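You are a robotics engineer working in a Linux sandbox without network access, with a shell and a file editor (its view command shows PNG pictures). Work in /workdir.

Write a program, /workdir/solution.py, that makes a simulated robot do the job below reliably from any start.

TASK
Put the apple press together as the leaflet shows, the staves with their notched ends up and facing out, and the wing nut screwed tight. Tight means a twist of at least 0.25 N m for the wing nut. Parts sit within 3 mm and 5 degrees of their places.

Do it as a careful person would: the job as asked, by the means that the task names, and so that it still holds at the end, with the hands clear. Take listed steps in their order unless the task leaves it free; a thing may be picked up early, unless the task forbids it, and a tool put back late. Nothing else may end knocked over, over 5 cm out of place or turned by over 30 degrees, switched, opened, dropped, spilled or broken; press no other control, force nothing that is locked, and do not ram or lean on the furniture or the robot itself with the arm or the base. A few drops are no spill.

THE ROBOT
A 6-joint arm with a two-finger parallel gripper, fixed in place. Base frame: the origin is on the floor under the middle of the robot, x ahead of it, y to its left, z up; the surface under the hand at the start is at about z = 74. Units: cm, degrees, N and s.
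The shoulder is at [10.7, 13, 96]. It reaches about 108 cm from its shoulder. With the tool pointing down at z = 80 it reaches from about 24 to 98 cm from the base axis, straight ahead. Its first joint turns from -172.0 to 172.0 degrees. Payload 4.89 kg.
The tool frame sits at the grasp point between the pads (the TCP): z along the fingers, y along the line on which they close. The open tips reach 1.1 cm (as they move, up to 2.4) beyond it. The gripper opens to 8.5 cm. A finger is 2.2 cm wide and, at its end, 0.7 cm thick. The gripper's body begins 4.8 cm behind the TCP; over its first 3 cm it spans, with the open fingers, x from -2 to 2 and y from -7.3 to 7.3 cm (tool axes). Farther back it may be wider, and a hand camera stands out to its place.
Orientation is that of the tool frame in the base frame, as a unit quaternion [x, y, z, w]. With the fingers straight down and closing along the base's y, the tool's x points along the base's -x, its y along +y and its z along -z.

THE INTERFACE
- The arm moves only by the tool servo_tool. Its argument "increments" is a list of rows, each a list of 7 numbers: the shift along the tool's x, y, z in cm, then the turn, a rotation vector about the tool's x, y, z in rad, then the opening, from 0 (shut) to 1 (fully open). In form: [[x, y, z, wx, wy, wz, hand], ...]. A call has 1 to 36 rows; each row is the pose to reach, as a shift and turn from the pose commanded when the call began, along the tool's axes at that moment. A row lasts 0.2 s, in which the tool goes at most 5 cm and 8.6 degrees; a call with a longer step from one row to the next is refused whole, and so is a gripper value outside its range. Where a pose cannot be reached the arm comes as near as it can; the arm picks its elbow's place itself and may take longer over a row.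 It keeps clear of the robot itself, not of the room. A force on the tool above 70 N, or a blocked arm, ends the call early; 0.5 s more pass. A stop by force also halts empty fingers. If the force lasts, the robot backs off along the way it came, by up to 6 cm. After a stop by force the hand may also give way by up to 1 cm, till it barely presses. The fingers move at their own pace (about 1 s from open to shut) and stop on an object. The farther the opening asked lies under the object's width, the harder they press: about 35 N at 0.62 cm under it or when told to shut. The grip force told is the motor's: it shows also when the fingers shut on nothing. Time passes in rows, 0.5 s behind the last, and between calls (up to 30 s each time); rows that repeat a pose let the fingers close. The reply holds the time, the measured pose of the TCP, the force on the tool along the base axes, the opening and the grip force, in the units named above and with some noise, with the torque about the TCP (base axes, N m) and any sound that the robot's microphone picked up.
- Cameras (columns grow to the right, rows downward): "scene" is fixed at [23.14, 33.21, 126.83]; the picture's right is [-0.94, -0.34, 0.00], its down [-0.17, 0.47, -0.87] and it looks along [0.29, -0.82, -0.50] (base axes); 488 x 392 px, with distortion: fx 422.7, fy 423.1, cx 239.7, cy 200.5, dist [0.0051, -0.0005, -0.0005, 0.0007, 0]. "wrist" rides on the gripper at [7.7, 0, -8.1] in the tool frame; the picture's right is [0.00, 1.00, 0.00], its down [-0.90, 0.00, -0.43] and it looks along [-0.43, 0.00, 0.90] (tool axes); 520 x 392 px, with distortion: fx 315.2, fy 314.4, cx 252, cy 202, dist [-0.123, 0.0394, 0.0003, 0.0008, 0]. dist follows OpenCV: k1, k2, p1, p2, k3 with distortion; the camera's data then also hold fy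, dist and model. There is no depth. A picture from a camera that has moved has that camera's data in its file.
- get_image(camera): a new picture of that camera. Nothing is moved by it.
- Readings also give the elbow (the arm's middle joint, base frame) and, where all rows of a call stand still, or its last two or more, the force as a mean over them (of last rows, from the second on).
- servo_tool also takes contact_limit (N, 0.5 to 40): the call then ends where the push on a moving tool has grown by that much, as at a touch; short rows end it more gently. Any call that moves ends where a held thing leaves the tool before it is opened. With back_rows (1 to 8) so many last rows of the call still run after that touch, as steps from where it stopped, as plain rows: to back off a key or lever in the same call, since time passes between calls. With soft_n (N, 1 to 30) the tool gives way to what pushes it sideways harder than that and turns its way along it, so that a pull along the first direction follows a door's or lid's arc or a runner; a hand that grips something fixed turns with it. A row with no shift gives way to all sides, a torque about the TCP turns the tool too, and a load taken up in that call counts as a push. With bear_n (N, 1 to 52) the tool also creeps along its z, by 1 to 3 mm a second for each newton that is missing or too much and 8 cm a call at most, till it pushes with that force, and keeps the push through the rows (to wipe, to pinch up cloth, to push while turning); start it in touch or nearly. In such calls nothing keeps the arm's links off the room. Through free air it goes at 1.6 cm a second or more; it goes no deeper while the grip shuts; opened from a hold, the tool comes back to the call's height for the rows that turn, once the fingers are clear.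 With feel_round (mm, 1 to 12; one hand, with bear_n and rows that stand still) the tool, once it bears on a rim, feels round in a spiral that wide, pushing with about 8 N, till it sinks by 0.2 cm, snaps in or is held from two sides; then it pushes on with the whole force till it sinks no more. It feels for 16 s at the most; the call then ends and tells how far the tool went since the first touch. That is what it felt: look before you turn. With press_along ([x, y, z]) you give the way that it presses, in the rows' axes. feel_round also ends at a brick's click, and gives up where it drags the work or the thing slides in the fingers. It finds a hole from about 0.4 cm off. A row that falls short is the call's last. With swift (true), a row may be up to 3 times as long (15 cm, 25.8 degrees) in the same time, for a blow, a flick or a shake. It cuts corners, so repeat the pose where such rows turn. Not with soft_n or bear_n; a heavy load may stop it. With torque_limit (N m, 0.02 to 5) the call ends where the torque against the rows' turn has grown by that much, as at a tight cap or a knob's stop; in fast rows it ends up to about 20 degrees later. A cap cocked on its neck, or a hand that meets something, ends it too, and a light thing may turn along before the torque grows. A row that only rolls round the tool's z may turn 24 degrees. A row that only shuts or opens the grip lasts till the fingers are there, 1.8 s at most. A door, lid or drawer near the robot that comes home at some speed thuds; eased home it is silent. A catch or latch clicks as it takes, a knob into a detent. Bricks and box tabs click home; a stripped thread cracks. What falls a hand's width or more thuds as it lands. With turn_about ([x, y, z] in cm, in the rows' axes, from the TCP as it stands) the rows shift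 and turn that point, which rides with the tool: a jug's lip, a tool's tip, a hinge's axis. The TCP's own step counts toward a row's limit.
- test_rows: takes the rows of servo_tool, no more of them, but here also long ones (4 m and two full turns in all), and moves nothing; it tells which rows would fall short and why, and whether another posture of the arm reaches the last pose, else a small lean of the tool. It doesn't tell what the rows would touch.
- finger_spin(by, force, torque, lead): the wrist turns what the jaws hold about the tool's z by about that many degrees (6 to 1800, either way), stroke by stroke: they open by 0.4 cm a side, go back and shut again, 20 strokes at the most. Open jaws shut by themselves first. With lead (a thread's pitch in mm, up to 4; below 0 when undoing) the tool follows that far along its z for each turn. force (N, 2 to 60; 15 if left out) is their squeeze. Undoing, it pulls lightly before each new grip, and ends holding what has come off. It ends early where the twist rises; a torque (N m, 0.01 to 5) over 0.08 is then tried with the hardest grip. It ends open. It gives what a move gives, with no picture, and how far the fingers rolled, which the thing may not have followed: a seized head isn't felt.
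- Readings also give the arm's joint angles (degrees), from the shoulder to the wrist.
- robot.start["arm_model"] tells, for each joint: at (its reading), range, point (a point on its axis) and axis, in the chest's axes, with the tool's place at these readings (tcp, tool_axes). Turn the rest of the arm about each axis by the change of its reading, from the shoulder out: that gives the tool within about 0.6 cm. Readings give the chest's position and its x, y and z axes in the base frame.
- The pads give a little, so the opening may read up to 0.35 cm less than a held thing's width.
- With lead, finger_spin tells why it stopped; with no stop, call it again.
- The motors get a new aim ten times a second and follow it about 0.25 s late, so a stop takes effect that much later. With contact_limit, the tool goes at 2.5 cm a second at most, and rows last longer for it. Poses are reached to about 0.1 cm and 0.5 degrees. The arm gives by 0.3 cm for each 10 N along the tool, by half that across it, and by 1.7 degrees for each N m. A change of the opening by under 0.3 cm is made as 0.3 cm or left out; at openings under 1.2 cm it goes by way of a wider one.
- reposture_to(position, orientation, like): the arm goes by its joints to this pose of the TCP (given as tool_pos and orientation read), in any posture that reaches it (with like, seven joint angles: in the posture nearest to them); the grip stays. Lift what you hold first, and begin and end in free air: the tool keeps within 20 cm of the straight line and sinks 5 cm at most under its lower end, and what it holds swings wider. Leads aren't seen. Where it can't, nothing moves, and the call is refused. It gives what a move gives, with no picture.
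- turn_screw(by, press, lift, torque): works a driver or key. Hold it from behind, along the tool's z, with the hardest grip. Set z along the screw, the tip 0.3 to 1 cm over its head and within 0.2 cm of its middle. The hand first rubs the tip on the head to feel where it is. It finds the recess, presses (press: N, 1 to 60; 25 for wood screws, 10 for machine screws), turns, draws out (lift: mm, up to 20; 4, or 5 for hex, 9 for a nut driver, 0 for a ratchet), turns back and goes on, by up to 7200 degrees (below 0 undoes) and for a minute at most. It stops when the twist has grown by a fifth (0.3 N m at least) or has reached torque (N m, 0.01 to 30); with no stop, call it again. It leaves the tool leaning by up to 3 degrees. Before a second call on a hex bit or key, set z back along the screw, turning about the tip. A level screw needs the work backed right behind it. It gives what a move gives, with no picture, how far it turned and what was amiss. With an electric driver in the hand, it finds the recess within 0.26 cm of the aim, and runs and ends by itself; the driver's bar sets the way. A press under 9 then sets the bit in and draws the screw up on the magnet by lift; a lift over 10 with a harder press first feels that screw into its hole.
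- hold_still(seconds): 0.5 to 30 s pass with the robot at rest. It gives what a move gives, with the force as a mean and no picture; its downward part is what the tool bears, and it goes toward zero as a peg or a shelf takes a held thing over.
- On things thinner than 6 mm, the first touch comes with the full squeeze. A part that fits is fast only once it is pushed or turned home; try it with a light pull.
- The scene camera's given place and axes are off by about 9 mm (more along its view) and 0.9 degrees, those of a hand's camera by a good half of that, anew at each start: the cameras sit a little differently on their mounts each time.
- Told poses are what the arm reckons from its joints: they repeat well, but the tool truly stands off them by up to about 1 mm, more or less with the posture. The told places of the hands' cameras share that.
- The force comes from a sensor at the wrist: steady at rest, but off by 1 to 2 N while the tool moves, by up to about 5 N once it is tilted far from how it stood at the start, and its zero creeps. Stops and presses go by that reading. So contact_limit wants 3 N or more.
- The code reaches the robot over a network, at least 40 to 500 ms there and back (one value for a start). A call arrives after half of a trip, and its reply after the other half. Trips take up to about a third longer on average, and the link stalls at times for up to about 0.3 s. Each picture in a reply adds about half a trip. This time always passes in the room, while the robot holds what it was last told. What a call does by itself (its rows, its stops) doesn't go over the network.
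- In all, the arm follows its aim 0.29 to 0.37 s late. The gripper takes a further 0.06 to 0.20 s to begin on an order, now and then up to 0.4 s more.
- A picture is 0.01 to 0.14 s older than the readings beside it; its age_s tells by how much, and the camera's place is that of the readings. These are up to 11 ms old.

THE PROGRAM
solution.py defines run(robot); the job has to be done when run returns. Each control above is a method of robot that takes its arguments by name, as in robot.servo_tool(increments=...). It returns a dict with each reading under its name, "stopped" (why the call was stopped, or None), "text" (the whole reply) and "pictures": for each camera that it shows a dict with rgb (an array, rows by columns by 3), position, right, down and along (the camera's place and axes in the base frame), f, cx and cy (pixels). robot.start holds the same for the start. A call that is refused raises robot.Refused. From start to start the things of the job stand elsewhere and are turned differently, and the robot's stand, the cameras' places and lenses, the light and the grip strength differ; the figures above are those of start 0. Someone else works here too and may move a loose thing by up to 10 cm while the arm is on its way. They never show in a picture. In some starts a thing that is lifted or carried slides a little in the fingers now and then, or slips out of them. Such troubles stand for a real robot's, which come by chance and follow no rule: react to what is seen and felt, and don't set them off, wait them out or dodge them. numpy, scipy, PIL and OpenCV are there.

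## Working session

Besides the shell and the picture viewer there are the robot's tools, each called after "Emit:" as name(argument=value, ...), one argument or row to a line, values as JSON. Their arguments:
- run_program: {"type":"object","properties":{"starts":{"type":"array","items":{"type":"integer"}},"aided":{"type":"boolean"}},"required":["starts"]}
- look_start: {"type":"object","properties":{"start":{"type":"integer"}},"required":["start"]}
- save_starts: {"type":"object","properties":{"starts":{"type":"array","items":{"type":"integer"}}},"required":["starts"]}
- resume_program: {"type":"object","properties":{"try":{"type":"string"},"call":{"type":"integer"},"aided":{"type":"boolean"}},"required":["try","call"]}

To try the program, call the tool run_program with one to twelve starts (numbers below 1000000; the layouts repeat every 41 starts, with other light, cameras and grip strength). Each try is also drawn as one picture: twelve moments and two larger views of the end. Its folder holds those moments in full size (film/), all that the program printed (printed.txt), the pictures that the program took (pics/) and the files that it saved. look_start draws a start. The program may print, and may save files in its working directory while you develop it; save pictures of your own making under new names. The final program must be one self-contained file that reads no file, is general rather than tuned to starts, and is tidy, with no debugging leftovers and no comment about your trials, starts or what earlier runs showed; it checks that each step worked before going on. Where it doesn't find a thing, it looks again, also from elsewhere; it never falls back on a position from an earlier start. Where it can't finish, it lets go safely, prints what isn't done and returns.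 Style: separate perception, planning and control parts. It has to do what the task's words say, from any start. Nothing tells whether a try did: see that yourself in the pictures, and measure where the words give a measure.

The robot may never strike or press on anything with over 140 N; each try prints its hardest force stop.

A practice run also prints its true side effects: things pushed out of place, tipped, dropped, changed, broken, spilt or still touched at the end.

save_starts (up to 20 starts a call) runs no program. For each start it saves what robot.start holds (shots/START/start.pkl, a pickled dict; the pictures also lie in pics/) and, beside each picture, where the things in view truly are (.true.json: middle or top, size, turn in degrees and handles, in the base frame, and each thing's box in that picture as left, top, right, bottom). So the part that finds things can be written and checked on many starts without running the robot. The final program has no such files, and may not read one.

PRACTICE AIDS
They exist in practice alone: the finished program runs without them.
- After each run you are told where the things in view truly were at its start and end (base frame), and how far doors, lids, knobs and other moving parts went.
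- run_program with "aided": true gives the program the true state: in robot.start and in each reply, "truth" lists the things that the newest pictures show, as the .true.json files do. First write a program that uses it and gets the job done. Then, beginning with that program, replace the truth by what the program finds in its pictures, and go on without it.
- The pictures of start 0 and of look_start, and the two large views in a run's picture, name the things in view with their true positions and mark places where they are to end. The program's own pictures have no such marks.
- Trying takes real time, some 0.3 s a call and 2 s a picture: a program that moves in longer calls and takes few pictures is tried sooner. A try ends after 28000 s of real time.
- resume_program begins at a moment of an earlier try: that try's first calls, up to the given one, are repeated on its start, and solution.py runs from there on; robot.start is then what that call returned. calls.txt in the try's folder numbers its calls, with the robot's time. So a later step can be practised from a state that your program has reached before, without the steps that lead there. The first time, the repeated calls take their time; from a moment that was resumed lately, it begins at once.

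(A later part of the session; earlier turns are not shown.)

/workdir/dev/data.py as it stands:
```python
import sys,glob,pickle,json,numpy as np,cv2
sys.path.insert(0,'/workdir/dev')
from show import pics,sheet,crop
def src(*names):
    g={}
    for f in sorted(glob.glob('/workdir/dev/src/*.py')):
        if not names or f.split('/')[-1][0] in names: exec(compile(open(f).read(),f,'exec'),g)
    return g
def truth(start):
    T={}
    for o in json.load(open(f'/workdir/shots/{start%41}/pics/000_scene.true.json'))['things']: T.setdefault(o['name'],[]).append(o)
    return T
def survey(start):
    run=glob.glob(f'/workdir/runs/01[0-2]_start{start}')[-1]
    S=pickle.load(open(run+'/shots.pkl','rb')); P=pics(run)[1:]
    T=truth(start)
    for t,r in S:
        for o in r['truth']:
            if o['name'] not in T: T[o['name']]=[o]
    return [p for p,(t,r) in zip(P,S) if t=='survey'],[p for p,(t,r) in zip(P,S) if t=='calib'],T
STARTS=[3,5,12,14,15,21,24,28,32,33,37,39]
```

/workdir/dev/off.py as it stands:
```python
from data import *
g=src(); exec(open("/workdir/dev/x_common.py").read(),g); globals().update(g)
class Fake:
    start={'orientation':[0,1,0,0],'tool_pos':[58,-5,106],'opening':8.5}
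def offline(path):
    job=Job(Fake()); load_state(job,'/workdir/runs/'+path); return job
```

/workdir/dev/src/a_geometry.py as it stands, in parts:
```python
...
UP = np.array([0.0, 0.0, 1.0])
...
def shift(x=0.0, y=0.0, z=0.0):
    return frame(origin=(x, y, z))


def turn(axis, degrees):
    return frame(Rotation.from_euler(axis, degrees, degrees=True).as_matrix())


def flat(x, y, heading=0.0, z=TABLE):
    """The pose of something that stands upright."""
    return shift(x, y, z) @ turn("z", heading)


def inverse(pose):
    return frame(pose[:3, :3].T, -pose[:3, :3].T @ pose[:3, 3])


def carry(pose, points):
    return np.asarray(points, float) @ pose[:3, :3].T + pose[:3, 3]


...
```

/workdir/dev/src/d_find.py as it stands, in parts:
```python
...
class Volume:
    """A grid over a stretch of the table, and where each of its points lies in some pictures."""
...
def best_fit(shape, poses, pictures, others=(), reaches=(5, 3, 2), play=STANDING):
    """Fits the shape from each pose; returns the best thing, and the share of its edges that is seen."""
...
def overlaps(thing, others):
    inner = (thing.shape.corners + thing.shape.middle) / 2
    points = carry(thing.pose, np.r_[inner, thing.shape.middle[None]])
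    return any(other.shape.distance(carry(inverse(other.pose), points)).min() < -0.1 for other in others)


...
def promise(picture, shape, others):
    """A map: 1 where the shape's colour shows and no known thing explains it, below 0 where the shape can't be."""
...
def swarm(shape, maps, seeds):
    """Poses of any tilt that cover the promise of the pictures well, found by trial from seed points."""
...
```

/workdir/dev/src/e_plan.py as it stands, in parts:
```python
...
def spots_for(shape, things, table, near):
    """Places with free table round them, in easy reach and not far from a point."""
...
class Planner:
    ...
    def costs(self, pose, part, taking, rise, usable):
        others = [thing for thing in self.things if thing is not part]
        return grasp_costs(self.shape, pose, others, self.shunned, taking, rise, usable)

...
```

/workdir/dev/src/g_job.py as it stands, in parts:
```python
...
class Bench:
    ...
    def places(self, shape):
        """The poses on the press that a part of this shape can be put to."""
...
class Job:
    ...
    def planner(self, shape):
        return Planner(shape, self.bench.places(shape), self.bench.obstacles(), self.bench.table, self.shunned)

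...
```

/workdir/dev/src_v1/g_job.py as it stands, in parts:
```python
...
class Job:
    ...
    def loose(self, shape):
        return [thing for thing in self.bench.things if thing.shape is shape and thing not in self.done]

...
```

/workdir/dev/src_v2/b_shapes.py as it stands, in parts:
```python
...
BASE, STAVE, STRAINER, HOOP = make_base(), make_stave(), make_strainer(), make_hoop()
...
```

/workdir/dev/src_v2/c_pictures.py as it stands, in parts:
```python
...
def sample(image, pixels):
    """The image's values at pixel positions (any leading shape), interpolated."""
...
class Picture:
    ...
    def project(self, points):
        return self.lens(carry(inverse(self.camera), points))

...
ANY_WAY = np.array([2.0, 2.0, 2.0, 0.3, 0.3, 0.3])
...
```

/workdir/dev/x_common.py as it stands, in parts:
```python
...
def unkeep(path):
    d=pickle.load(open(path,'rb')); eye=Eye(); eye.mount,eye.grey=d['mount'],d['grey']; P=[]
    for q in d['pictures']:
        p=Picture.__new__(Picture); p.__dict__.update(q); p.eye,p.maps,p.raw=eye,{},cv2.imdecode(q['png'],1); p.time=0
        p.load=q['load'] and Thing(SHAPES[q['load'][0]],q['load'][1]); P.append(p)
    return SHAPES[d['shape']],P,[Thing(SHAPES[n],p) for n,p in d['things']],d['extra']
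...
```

```bash
cd /workdir/dev; sed -n 238,250p ../runs/026_start21/printed.txt | cut -c1-150; cat > t20.py <<'E'
import sys,time
exec(open('off.py').read())
job=offline(sys.argv[1]); b=job.bench
pl=job.planner(STAVE); part=b.loose[-1]
print(pl.costs(part.pose,part,True,2.5,pl.handling.final)[:10,0])
others=[t for t in pl.things if t is not part]
sp=spots_for(STAVE,others,b.table,pl.places[0][:3,3]); print(sp)
for h in range(0,360,30): print(h,pl.costs(flat(*sp[0][:2],h),part,True,2.5,pl.handling.final)[:10,0])
E
python3 t20.py 026_start21/state_649.pkl;  sed -n 40,75p ../runs/026_start24/printed.txt | cut -c1-220; grep -n "force" ../runs/026_start24/printed.txt | cut -c1-250| head
```

```text
  base 0.73 [ 0.04 -0.04  0.83]
    support base 0.89 of 233
   down [ 0.04  0.05  1.46 -0.2  -0.06  0.09] t 1369.9 STOP [0.2, 1.1, -1.0] 1.01 
   down [ 0.06  0.04  0.82 -0.15 -0.14 -0.08] t 1371.6  [-0.1, 0.9, 0.2] 1.01 
   down [ 0.04  0.06 -0.02 -0.2  -0.06  0.09] t 1374.0 STOP [0.2, 1.2, 0.4] 1.01 
   seat 0 short -0.02 err [-0.06  0.04]
    support stave 0.77 of 104
STATE 649 t 1377.7
stave [ 79.  -39.   79.5] cost 21.3 False lean 45
  confirm 0.94 [-0.    0.15  0.   -0.   -0.   -0.08]
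  confirm 0.86 [-0.01  0.01  0.   -0.01 -0.   -1.27]
   shut t 1394.8  [-0.4, 1.2, -1.0] 3.78 
  held 0.76 0.75 0.68 [0. 0. 0. 0. 0. 0.]
[inf inf inf inf inf inf inf inf inf inf]
[array([ 70., -42.,  75.]), array([ 79., -39.,  75.]), array([ 70., -51.,  75.])]
0 [inf inf inf inf inf inf inf inf inf inf]
30 [inf inf inf inf inf inf inf inf inf inf]
60 [inf inf inf inf inf inf inf inf inf inf]
90 [inf inf inf inf inf inf inf inf inf inf]
120 [0.92  inf  inf  inf  inf  inf  inf  inf  inf  inf]
150 [0.14 2.29  inf  inf  inf  inf  inf  inf  inf  inf]
180 [inf inf inf inf inf inf inf inf inf inf]
210 [inf inf inf inf inf inf inf inf inf inf]
240 [inf inf inf inf inf inf inf inf inf inf]
270 [inf inf inf inf inf inf inf inf inf inf]
300 [ inf  inf  inf  inf  inf  inf  inf  inf  inf 0.74]
330 [ inf  inf  inf  inf  inf  inf  inf  inf 2.48 0.14]
   shut t 223.7  [0.5, -0.1, 1.5] 0.99 
  held 0.88 0.59 0.73 [0. 0. 0. 0. 0. 0.]
  base 0.70 [-0.04 -0.01 -0.12]
    support base 0.99 of 296
  base 0.55 [-0.05 -0.04  0.12]
    support base 0.98 of 560
   down [ 0.01  0.05  1.77  0.02  0.05 -0.13] t 242.3 STOP [0.4, 0.1, -0.7] 0.99 
   down [ 0.    0.02  1.76  0.02  0.12 -0.28] t 243.7 STOP [1.0, 0.1, -0.8] 0.99 
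   down [-0.01  0.02  1.74  0.02  0.12 -0.28] t 245.3 STOP [0.6, 0.0, -1.0] 0.99 
   down [-0.02 -0.05  1.69  0.02  0.12 -0.28] t 247.0 STOP [0.2, -0.3, -0.4] 1.03 
   seat 0 short 1.69 err [-0.05  0.02]
  held 0.62 0.64 0.76 [-0.1   0.27  0.07  1.7   0.49 -0.04]
  base 0.70 [-0.04 -0.03 -0.09]
    support base 0.96 of 295
  base 0.53 [-0.03 -0.05 -0.  ]
    support base 0.98 of 541
   down [ 0.04 -0.    1.82 -0.13  0.01  0.25] t 257.7 STOP [0.3, -0.2, 0.0] 0.99 
   down [ 0.02 -0.    1.81 -0.13  0.12  0.21] t 259.2 STOP [0.3, 0.0, 0.6] 0.99 
   down [ 0.01 -0.    1.79 -0.13  0.12  0.21] t 260.9 STOP [0.4, -0.4, 0.2] 1.03 
   down [ 0.04 -0.03  1.73 -0.13  0.19  0.06] t 262.6 STOP [0.8, -0.5, -0.4] 1.03 
   seat 1 short 1.73 err [-0.03 -0.04]
   down [-0.03  0.    1.72 -0.12 -0.39  0.16] t 269.5 STOP [1.1, 0.2, -0.5] 0.99 
   down [-0.02  0.    1.71 -0.12 -0.39  0.16] t 270.9 STOP [1.6, 0.2, -0.1] 1.03 
   down [-0.02 -0.03  1.68 -0.12 -0.39  0.16] t 272.5 STOP [0.7, 0.2, -0.4] 1.03 
   down [-0.05  0.    1.65 -0.12 -0.39  0.16] t 274.3 STOP [1.1, -0.5, -0.1] 1.03 
   seat 2 short 1.65 err [-0.2   0.04]
   down [-0.03 -0.06  1.63  0.38  0.18 -0.3 ] t 279.3 STOP [1.0, -0.5, -0.5] 1.03 
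   down [-0.04 -0.07  1.63  0.34  0.14 -0.41] t 280.8 STOP [1.4, -0.2, 0.4] 1.03 
   down [-0.06 -0.07  1.62  0.34  0.14 -0.41] t 282.5 STOP [1.2, -0.2, 0.0] 1.03 
   down [-0.02 -0.09  1.59  0.34  0.18 -0.3 ] t 284.3 STOP [1.5, -0.9, 0.2] 1.03 
   seat 3 short 1.59 err [-0.19 -0.15]
   down [-0.06  0.02  1.62 -0.13  0.12  0.21] t 289.1 STOP [0.5, -1.6, -0.7] 1.03 
   down [-0.07  0.    1.62 -0.24  0.12  0.21] t 290.6 STOP [0.8, -1.1, -0.4] 1.03 
   down [-0.06 -0.02  1.61 -0.24  0.22  0.17] t 292.3 STOP [1.1, -1.0, -0.2] 1.03 
   down [-0.06 -0.07  1.58 -0.24  0.22  0.17] t 294.1 STOP [0.8, -0.1, -0.4] 1.03 
   seat 4 short 1.58 err [ 0.04 -0.11]
128:   down [ 0.29 -1.42  0.66 -2.98 -0.83 -0.56] t 391.3 stopped in row 5: the force on the tool passed its limit at 74 N (the readings are from after the stop); the commanded pose is now the measured one [0.9, -0.3, -0.9] 0.99 
```

```bash
cd /workdir/runs/026_start24; sed -n 36,40p printed.txt | cut -c1-150; sed -n 105,150p printed.txt | cut -c1-130 | grep -v "^   down.*STOP" ; ls *.jpg | head -12; python3 -c "
import cv2,numpy as np,glob
F=sorted(glob.glob('02[345]*.jpg')); print(F)
I=[cv2.resize(cv2.imread(f),None,fx=.6,fy=.6,interpolation=cv2.INTER_AREA) for f in F if 'held' in f][:2]+[cv2.resize(cv2.imread(f),None,fx=.6,fy=.6,interpolation=cv2.INTER_AREA) for f in F if 'base' in f][1::2][:2]
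cv2.imwrite('/workdir/v/a.png',np.vstack([np.hstack(I[:2]),np.hstack(I[2:])]))"
```

```text
STATE 106 t 201.4
stave [36.22 61.87 79.5 ] cost 0.5 True lean 40
  confirm 0.83 [-0.08  0.07  0.    0.   -0.   -1.42]
  confirm 0.79 [ 0.03 -0.01  0.    0.   -0.    0.36]
   shut t 223.7  [0.5, -0.1, 1.5] 0.99 
   seat 9 short 1.04 err [-1.09 -0.14]
   down [-0.21 -0.06  1.27 -0.29  0.87 -0.08] t 363.8  [1.7, -5.4, 9.0] 1.03 
   down [-0.18 -0.14  1.24 -0.39  0.5  -0.06] t 365.2  [2.7, -5.6, 16.9] 1.03 
   down [-0.11 -0.27  1.19 -0.75  0.24 -0.09] t 366.6  [4.7, -5.9, 26.6] 1.08 
   down [-0.08 -0.47  1.14 -1.22  0.19 -0.2 ] t 367.9  [6.4, -5.7, 32.6] 1.08 
   down [-0.06 -0.59  1.14 -1.47  0.04 -0.27] t 369.1  [8.3, -6.3, 38.8] 1.08 
   down [-0.04 -0.74  1.08 -1.83 -0.07 -0.23] t 370.3  [10.0, -6.9, 44.2] 1.08 
   seat 10 short 0.98 err [-1.19 -0.48]
   down [ 0.04 -0.11  1.4  -0.02  0.04 -0.01] t 381.5  [1.0, -1.5, 11.8] 0.99 
   down [ 0.04 -0.4   1.32 -0.74 -0.12 -0.07] t 383.1  [5.2, -2.2, 23.2] 1.03 
   down [ 0.06 -0.55  1.29 -1.21 -0.17 -0.18] t 384.5  [7.3, -2.8, 31.4] 1.03 
   down [ 0.08 -0.71  1.24 -1.61 -0.33 -0.25] t 385.9  [9.7, -2.7, 40.4] 1.03 
   down [ 0.13 -0.85  1.18 -1.97 -0.48 -0.32] t 387.3  [11.9, -3.4, 47.0] 1.03 
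   down [ 0.15 -1.08  1.16 -2.43 -0.63 -0.39] t 388.5  [14.7, -3.2, 52.6] 1.03 
   down [ 0.19 -1.27  1.08 -2.84 -0.79 -0.46] t 389.8  [17.2, -3.9, 57.7] 1.03 
   down [ 0.29 -1.42  0.66 -2.98 -0.83 -0.56] t 391.3 stopped in row 5: the force on the tool passed its limit at 74 N (the readin
   seat 11 short 0.60 err [-1.27 -0.69]
    support stave 0.00 of 168
  base again [46.39 47.37] -91.95617801268152
    support block 0.96 of 303
    support collar 0.98 of 141
    support stave 0.94 of 265
  hunt stave 0.99 [41.92 62.3  74.7 ] down [ 1. -0. -0.]  0.95
  hunt stave 0.93 [41.92 62.3  74.7 ] down [ 1.  0. -0.]  0.89
  found stave off 0.13
stave [28.87 61.37 79.5 ] cost 0.5 True lean 40
  confirm 0.85 [-0.08  0.09 -0.   -0.    0.   -1.26]
  confirm 0.76 [ 0.   -0.02 -0.   -0.    0.    0.42]
   shut t 476.6  [0.7, -0.4, 1.6] 0.99 
  held 0.61 0.48 0.48 [0. 0. 0. 0. 0. 0.]
  base 0.74 [-0.01  0.06  0.1 ]
    support base 0.98 of 302
  base 0.52 [-0.02  0.04  0.12]
    support base 0.84 of 645
   down [ 0.07 -0.03  0.82  0.1  -0.06  0.03] t 494.6  [0.0, -0.5, 2.1] 0.99 
0084_lost.jpg
0179_base.jpg
0179_held.jpg
0201_left.jpg
0233_base.jpg
0233_held.jpg
0236_base.jpg
0250_base.jpg
0250_held.jpg
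0252_base.jpg
0394_left.jpg
0482_base.jpg
['0233_base.jpg', '0233_held.jpg', '0236_base.jpg', '0250_base.jpg', '0250_held.jpg', '0252_base.jpg']
```

View /workdir/v/a.png

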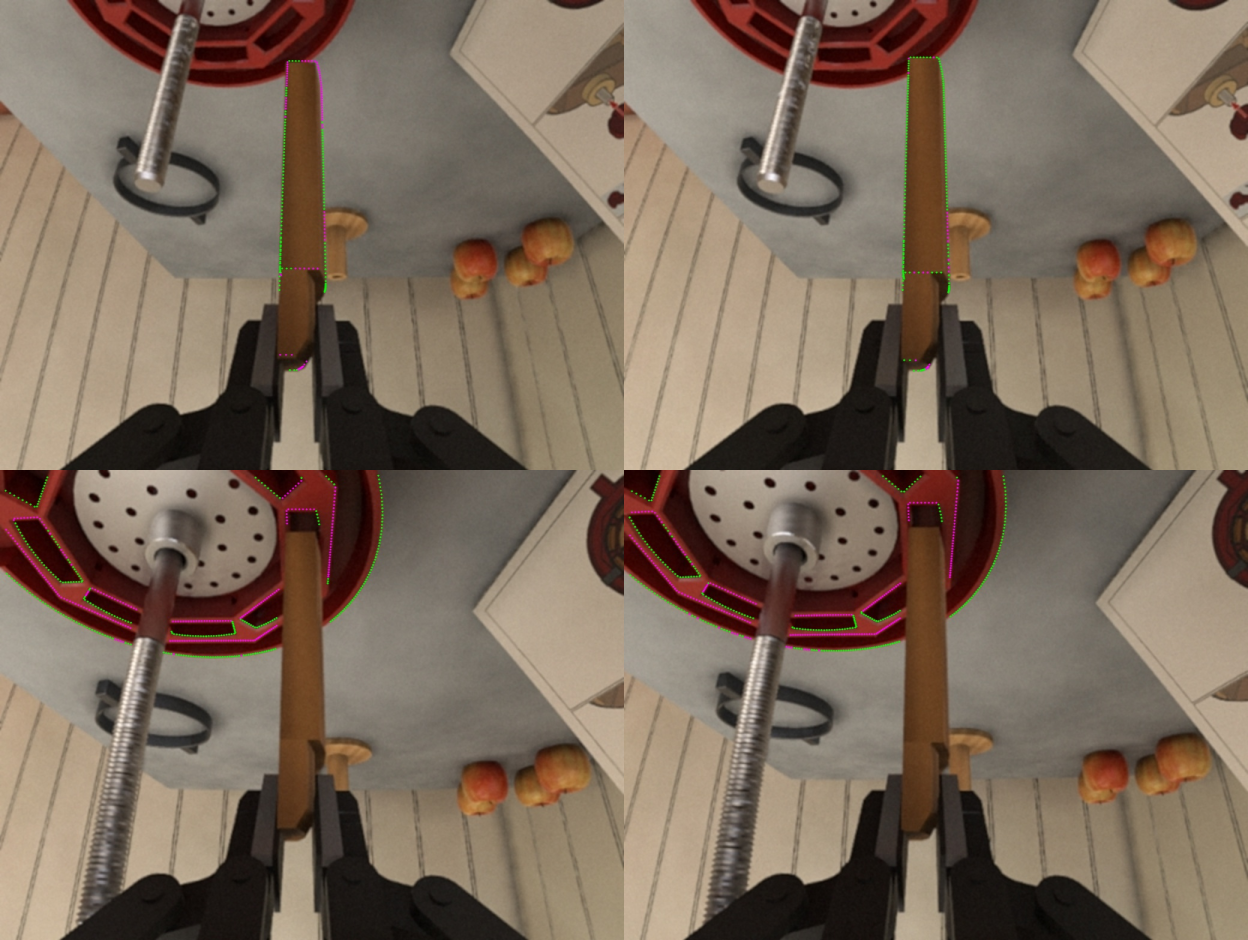

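```bash
cd /workdir; python3 - <<'E'
import glob,re,collections
n=collections.Counter()
for d in sorted(glob.glob('runs/02[3-6]_*')):
    L=open(d+'/printed.txt').read().splitlines(); cur=None; rec=[]
    for l in L:
        m=re.match(r'(\w[\w ]*) \[.*cost ([\d.inf]+) (\w+) lean (\d+)',l)
        if m: cur=m[1]+'/'+m[4]; rec=[]
        elif l.strip().startswith('held'):
            v=[float(x) for x in re.findall(r'-?\d+\.?\d*',l)]; rec.append('h%s'%v[:3]+(str(v[3:7]) if any(v[3:]) else ''))
        elif 'down' in l and 'STOP' in l: rec.append(re.findall(r'-?\d+\.?\d*',l)[2])
        elif l.strip().startswith('seat'):
            k=int(l.split()[1]); s=float(l.split()[3]); rec.append('|')
            if k==0: n[cur.split('/')[0]]+=1
            if s<.8 and (k>0 or len(rec)>4 or abs(s)>.12): print(d[5:],cur,' '.join(rec)[:210])
print(n)
E
```

```text
023_start1 wing nut/0 h[0.88, 0.8, 0.76] -0.14 |
023_start2 stave/40 h[0.66, 0.39, 0.55] 1.64 1.61 1.59 0.02 |
023_start2 stave/40 h[0.69, 0.44, 0.55] 1.58 1.55 1.55 1.58 | h[0.73, 0.37, 0.74][-0.05, 0.11, -0.01, 0.3] 1.64 1.65 1.56 1.56 | 1.76 1.75 1.74 1.74 | 1.5 -0.03 |
023_start2 stave/24 h[0.46, 0.45, 0.36] 1.64 1.63 1.59 1.59 | h[0.47, 0.51, 0.51][-0.02, -0.08, -0.13, -0.02] 1.55 1.49 -0.09 |
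023_start2 wing nut/0 h[0.87, 0.8, 0.72] -0.18 |
023_start4 stave/40 h[0.58, 0.35, 0.46] 1.57 1.58 0.01 |
023_start4 stave/40 h[0.89, 0.88, 0.79] 1.74 0.15 |
023_start4 stave/24 h[0.65, 0.36, 0.51] 1.51 1.46 1.42 -0.08 |
023_start4 stave/24 h[0.62, 0.53, 0.5] 1.59 1.56 0.02 |
023_start4 wing nut/0 h[0.86, 0.81, 0.71] -0.15 |
024_start10 stave/24 h[0.72, 0.57, 0.57] 1.5 1.45 -0.02 |
024_start10 wing nut/0 h[0.91, 0.85, 0.79] -0.14 |
024_start11 stave/40 h[0.85, 0.47, 0.71] 1.52 1.46 -0.02 |
024_start11 stave/24 h[0.7, 0.4, 0.6] 1.56 1.52 0.02 |
024_start12 stave/24 h[0.77, 0.71, 0.61] 1.55 1.55 1.54 0.02 |
024_start12 follower/52 h[0.91, 0.85, 0.76] 0.14 |
024_start12 wing nut/0 h[0.93, 0.85, 0.78] -0.17 |
024_start5 stave/40 h[0.37, 0.32, 0.38][-0.02, -0.25, 0.12, -1.02] 1.89 1.89 1.68 0.1 |
024_start6 stave/40 h[0.58, 0.31, 0.45] 1.59 1.6 1.58 0.06 |
024_start6 stave/40 h[0.81, 0.43, 0.71] 1.53 1.5 -0.01 |
024_start6 wing nut/0 h[0.87, 0.8, 0.72] -0.13 |
024_start7 collar/24 h[0.85, 0.87, 0.8][-0.0, 0.0, -0.28, 0.0] -0.27 |
024_start8 stave/32 h[0.5, 0.73, 0.66][0.0, 0.0, -0.23, 0.0] 1.65 1.44 0.04 |
024_start8 stave/32 h[0.45, 0.67, 0.58][0.0, -0.0, -0.16, 0.0] 1.75 1.75 1.74 1.74 | h[0.59, 0.35, 0.67][-0.09, 0.55, -0.05, 2.09] -0.06 |
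024_start8 stave/24 h[0.64, 0.69, 0.59][0.0, -0.0, -0.11, 0.0] 1.49 1.49 1.46 1.45 | h[0.46, 0.75, 0.75][-0.02, 0.03, -0.3, 0.4] 1.49 1.47 1.47 -0.06 |
024_start8 wing nut/0 h[0.89, 0.8, 0.76] -0.13 |
024_start9 stave/40 h[0.65, 0.37, 0.7][0.03, -0.25, 0.04, 0.0] 1.64 1.56 0.04 |
025_start13 wing nut/0 h[0.93, 0.84, 0.79] -0.14 |
025_start14 stave/40 h[0.82, 0.42, 0.68] 1.57 1.52 0.03 |
025_start14 stave/40 h[0.83, 0.74, 0.7] 1.65 1.62 1.59 0.05 |
025_start15 collar/12 h[0.73, 0.61, 0.76][0.11, -0.06, -0.25, 4.86] 2.47 2. 1.9 1.74 | h[0.41, 0.38, 0.92][0.21, -0.09, 0.25, -2.8] 2.25 2.16 1.78 1.76 | 2.1 2.05 1.77 1.33 | 0.04 |
025_start17 stave/24 h[0.66, 0.65, 0.57] 1.81 1.81 1.8 1.79 | h[0.56, 0.66, 0.7][-0.02, 0.16, -0.08, 0.78] 1.61 1.51 -0.05 |
025_start17 wing nut/0 h[0.87, 0.8, 0.74] 0.27 |
025_start18 wing nut/0 h[0.89, 0.76, 0.76] -0.13 |
025_start19 stave/40 h[0.87, 0.57, 0.72] 1.57 1.53 0.01 |
026_start21 stave/32 h[0.56, 0.44, 0.39] 1.53 1.53 -0.05 |
026_start21 stave/24 h[0.72, 0.46, 0.57] 1.54 1.47 -0.03 |
026_start22 stave/40 h[0.71, 0.48, 0.57] 1.62 1.58 1.59 1.55 | h[0.72, 0.39, 0.71] 1.6 0.01 |
026_start22 stave/24 h[0.58, 0.5, 0.45] 1.55 1.54 0. |
026_start23 stave/32 h[0.65, 0.59, 0.5] 1.6 1.58 0.01 |
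026_start24 stave/40 h[0.88, 0.59, 0.73] 1.77 1.76 1.74 1.69 | h[0.62, 0.64, 0.76][-0.1, 0.27, 0.07, 1.7] 1.82 1.81 1.79 1.73 | 1.72 1.71 1.68 1.65 | 1.63 1.63 1.62 1.59 | 1.62 1.62 1.61 1.58 | 1.61 1.61 1.6 1.57 | 1.57 1.56 1.55 1
026_start24 stave/40 h[0.61, 0.48, 0.48] 1.56 1.52 0.01 |
026_start24 stave/40 h[0.56, 0.36, 0.43] 1.59 1.56 -0.02 |
026_start24 stave/66 h[0.73, 0.44, 0.59] 1.54 1.55 1.49 -0.01 |
026_start25 stave/32 h[0.59, 0.39, 0.62][-0.03, -0.24, -0.04, 0.12] 1.57 1.55 1.51 0.01 |
Counter({'stave': 196, 'strainer': 25, 'hoop': 21, 'follower': 20, 'block': 20, 'collar': 20, 'wing nut': 20})
```

```bash
cd /workdir/dev; grep -n -A8 "SABOTAGE stave" ../runs/026_start22/printed.txt | sed -n 9,22p | cut -c1-150; ls ../runs/026_start22/hunt*; grep -n -B6 -A8 "no way to carry" ../runs/026_start2[45]/printed.txt | cut -c 22-170; cat > t21.py <<'E'
import sys
exec(open('off.py').read())
shape,P,things,pt=unkeep('/workdir/runs/'+sys.argv[1]); ims=[]
if len(sys.argv)>2: pt=np.array(eval(sys.argv[2]))
for p in P[:4]:
    m=promise(p,shape,things); c=(p.project(pt)).astype(int); x,y=np.clip(c-(100,85),0,(320,222))
    a=cv2.resize(p.raw[y:y+170,x:x+200,::-1].copy(),None,fx=1.5,fy=1.5,interpolation=cv2.INTER_CUBIC); b=cv2.resize(np.uint8(np.clip(m[y:y+170,x:x+200]*127+127,0,255)),None,fx=1.5,fy=1.5)
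    ims.append(np.vstack([a,cv2.cvtColor(b,8)]))
cv2.imwrite('/workdir/v/a.png',np.hstack(ims))
E
python3 t21.py 026_start22/$(ls ../runs/026_start22 | grep hunt | sed -n 2p) 60,42,83
```

```text
44-    support stave 0.96 of 230
--
123:SABOTAGE stave [ 58.45  43.39 101.12]
124-Setback: the stave slipped out of the fingers
125-   at [ 58.45  43.39 101.12] t 385.4 SABOTAGE [0.4, 0.3, 0.2] 0.0 
126-  base again [63.07 39.82] -132.80447297910388
127-    support follower 1.00 of 416
128-    support block 0.99 of 99
129-    support wing nut 0.99 of 199
130-    support follower 0.99 of 309
131-    support block 0.98 of 241
--
169:SABOTAGE stave [ 44.72  49.6  108.39]
170-Setback: the stave slipped out of the fingers
../runs/026_start22/hunt_0112_1.pkl
../runs/026_start22/hunt_0406_10.pkl
../runs/026_start22/hunt_0438_11.pkl
../runs/026_start22/hunt_0462_12.pkl
../runs/026_start22/hunt_0483_13.pkl
../runs/026_start22/hunt_0514_14.pkl
../runs/026_start22/hunt_0549_15.pkl
../runs/026_start22/hunt_0583_16.pkl
../runs/026_start22/hunt_0618_17.pkl
../runs/026_start22/hunt_0631_18.pkl
../runs/026_start22/hunt_0639_19.pkl
../runs/026_start22/hunt_0723_21.pkl
../runs/026_start22/hunt_0754_22.pkl
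../runs/026_start22/hunt_0858_24.pkl
../runs/026_start22/hunt_0883_25.pkl
rinted.txt-198-    support stave 0.72 of 171
rinted.txt-199-STATE 378 t 687.0
rinted.txt-200-stave [14.71 27.42 79.5 ] cost 0.9 True lean 40
rinted.txt-201-  confirm 0.92 [ 0.06 -0.14 -0.   -0.   -0.   -1.23]
rinted.txt-202-  confirm 0.86 [ 0.02 -0.   -0.   -0.    0.   -0.22]
rinted.txt-203-   shut t 701.7  [0.6, 0.3, -1.9] 0.99 
rinted.txt:204:Setback: found no way to carry the stave
rinted.txt-205-   at [14.08 27.57 88.05] t 703.1  [0.9, 0.2, -2.3] 0.99 
rinted.txt-206-  held 0.74 0.44 0.60 [0. 0. 0. 0. 0. 0.]
rinted.txt-207-   down [-0.04 -0.    0.   -0.07  0.03 -0.09] t 714.1 STOP [1.0, 0.6, -0.7] 0.99 
rinted.txt-208-stave [-8.  57.  79.5] cost 0.5 True lean 40
rinted.txt-209-  confirm 0.86 [-0.16  0.05  0.    0.   -0.    1.18]
rinted.txt-210-  confirm 0.88 [ 0.03 -0.01 -0.   -0.    0.   -0.2 ]
rinted.txt-211-   shut t 736.2  [0.1, 0.4, 0.8] 0.99 
rinted.txt-212-  held 0.56 0.36 0.43 [0. 0. 0. 0. 0. 0.]

rinted.txt-100-    support stave 0.82 of 164
rinted.txt-101-STATE 203 t 420.6
rinted.txt-102-stave [14.03 41.87 79.5 ] cost 1.3 True lean 40
rinted.txt-103-  confirm 0.59 [-0.03  0.07 -0.    0.   -0.    6.39]
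rinted.txt-104-  confirm 0.53 [ 0.08 -0.07 -0.    0.    0.   -5.65]
rinted.txt-105-   shut t 438.3  [1.0, 0.4, -0.1] 1.0 
rinted.txt:106:Setback: found no way to carry the stave
rinted.txt-107-   at [13.32 41.66 87.89] t 439.8  [1.1, 0.8, -1.4] 1.0 
rinted.txt:108:Setback: found no way to carry the stave
rinted.txt-109-   at [13.32 41.66 87.89] t 439.8  [1.1, 0.8, -1.4] 1.0 
rinted.txt-110-  held 0.74 0.31 0.53 [0. 0. 0. 0. 0. 0.]
rinted.txt-111-   down [ 0.05 -0.01  0.07 -0.12  0.15 -0.13] t 461.1 STOP [-0.3, -0.2, 0.4] 1.0 
rinted.txt-112-stave [-14.   66.   79.5] cost 0.5 True lean 40
rinted.txt-113-  confirm 0.87 [ 0.14 -0.01 -0.   -0.   -0.   -0.68]
rinted.txt-114-  confirm 0.90 [ 0.01  0.01 -0.   -0.   -0.   -0.28]
rinted.txt-115-   shut t 485.1  [0.6, 0.6, 0.1] 1.0 
rinted.txt-116-  held 0.96 0.48 0.79 [0. 0. 0. 0. 0. 0.]
```

View /workdir/v/a.png

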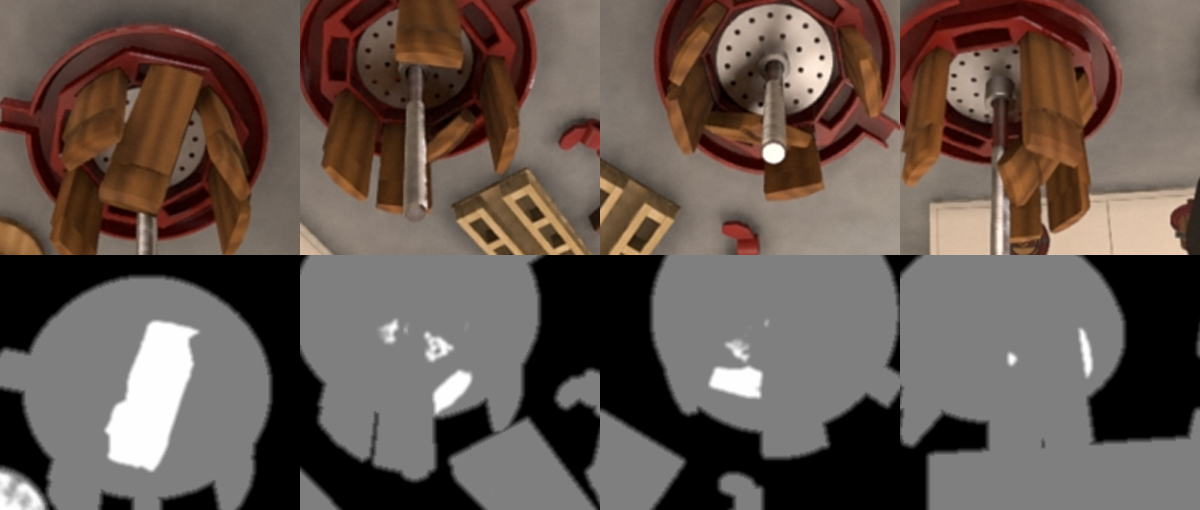

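```bash
cd /workdir/dev; cat > t22.py <<'E'
import sys
exec(open('off.py').read())
shape,P,things,pt=unkeep('/workdir/runs/'+sys.argv[1])
maps={p:promise(p,shape,things) for p in P}
volume = Volume(P, pt[:2]-32, pt[:2]+32, np.arange(0.5, 22), 0.8)
votes = volume.votes(maps.get); print(votes.max())
layer, i, j = np.nonzero(votes > max(1.2, 0.6 * votes.max())); S=volume.points[i, j] + np.outer(layer + 0.5, UP); print(len(S),S.mean(0),S.std(0))
middle = shift(*shape.middle)
flips = [middle @ flip @ inverse(middle) for flip in (np.eye(4), *(turn(axis, 180) for axis in "xyz"))]
for pose in swarm(shape,maps,S):
    for f in flips:
        t,sh=best_fit(shape,[pose@f],P,things,(6,4,3,2),ANY_WAY)
        inner = carry(t.pose, shape.corners) * 0.9 + 0.1 * t.middle
        print(carry(pose,shape.middle),t.middle,t.pose[2,:3],'%.2f'%sh,overlaps(t,things),np.array([sample(v, p.project(inner)).mean() for p, v in maps.items()]))
E
python3 t22.py 026_start22/hunt_0406_10.pkl
```

```text
3.9997792
368 [66.47 23.68 77.63] [3.36 8.64 2.65]
[68.46 20.18 77.53] [68.45 20.17 77.6 ] [ 0.75  0.35 -0.56] 0.06 True [0.8  0.66 0.54 0.9 ]
[68.46 20.18 77.53] [68.46 20.43 77.38] [ 0.72 -0.36  0.59] 0.04 True [0.92 0.47 0.46 0.82]
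[68.46 20.18 77.53] [68.19 20.38 77.8 ] [-0.71  0.38  0.59] 0.04 True [0.94 0.33 0.41 0.7 ]
[68.46 20.18 77.53] [68.3  19.76 77.43] [-0.75 -0.31 -0.58] 0.07 True [0.93 0.53 0.53 0.86]
[68.18 19.67 77.75] [67.83 19.55 77.66] [-0.69 -0.07 -0.72] 0.02 True [0.91 0.58 0.53 0.91]
[68.18 19.67 77.75] [68.29 20.28 78.  ] [-0.69  0.21  0.69] 0.06 True [0.75 0.62 0.31 0.82]
[68.18 19.67 77.75] [68.35 20.3  78.12] [ 0.7  -0.25  0.67] 0.07 True [0.71 0.54 0.36 0.77]
[68.18 19.67 77.75] [68.28 19.51 77.86] [ 0.8   0.08 -0.6 ] 0.03 True [0.79 0.68 0.43 0.89]
[67.27 20.49 79.28] [67.09 19.95 79.39] [ 0.05  0.29 -0.96] 0.09 True [0.83 0.61 0.52 0.82]
[67.27 20.49 79.28] [67.2  19.45 80.2 ] [-0.1  -0.34  0.94] 0.06 True [ 0.46  0.44 -0.13  0.45]
[67.27 20.49 79.28] [67.04 20.3  79.11] [-0.08  0.25  0.96] 0.07 True [ 0.58  0.53 -0.03  0.77]
[67.27 20.49 79.28] [67.43 19.83 78.5 ] [-0.03 -0.38 -0.92] 0.04 True [0.8  0.53 0.53 0.94]
[67.78 20.62 79.59] [67.67 20.72 79.8 ] [ 0.03 -0.01 -1.  ] 0.08 True [0.81 0.78 0.72 0.49]
[67.78 20.62 79.59] [67.76 20.51 79.37] [0.13 0.02 0.99] 0.07 True [ 0.38  0.78  0.76 -0.53]
[67.78 20.62 79.59] [67.58 19.68 78.7 ] [-0.1  -0.02  1.  ] 0.18 True [0.64 0.54 0.6  0.44]
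[67.78 20.62 79.59] [67.68 20.2  79.21] [-0.06  0.15 -0.99] 0.09 True [0.85 0.7  0.76 0.43]
[68.   20.69 78.64] [67.94 20.72 79.03] [ 0.51  0.32 -0.8 ] 0.03 True [0.84 0.69 0.54 0.57]
[68.   20.69 78.64] [68.13 21.4  79.12] [ 0.54 -0.27  0.8 ] 0.11 True [ 0.73  0.36  0.16 -0.15]
[68.   20.69 78.64] [68.37 20.53 78.02] [-0.46  0.42  0.78] 0.09 True [0.93 0.54 0.55 0.85]
[68.   20.69 78.64] [68.06 20.73 78.61] [-0.5  -0.37 -0.79] 0.05 False [0.76 0.76 0.44 0.87]
```

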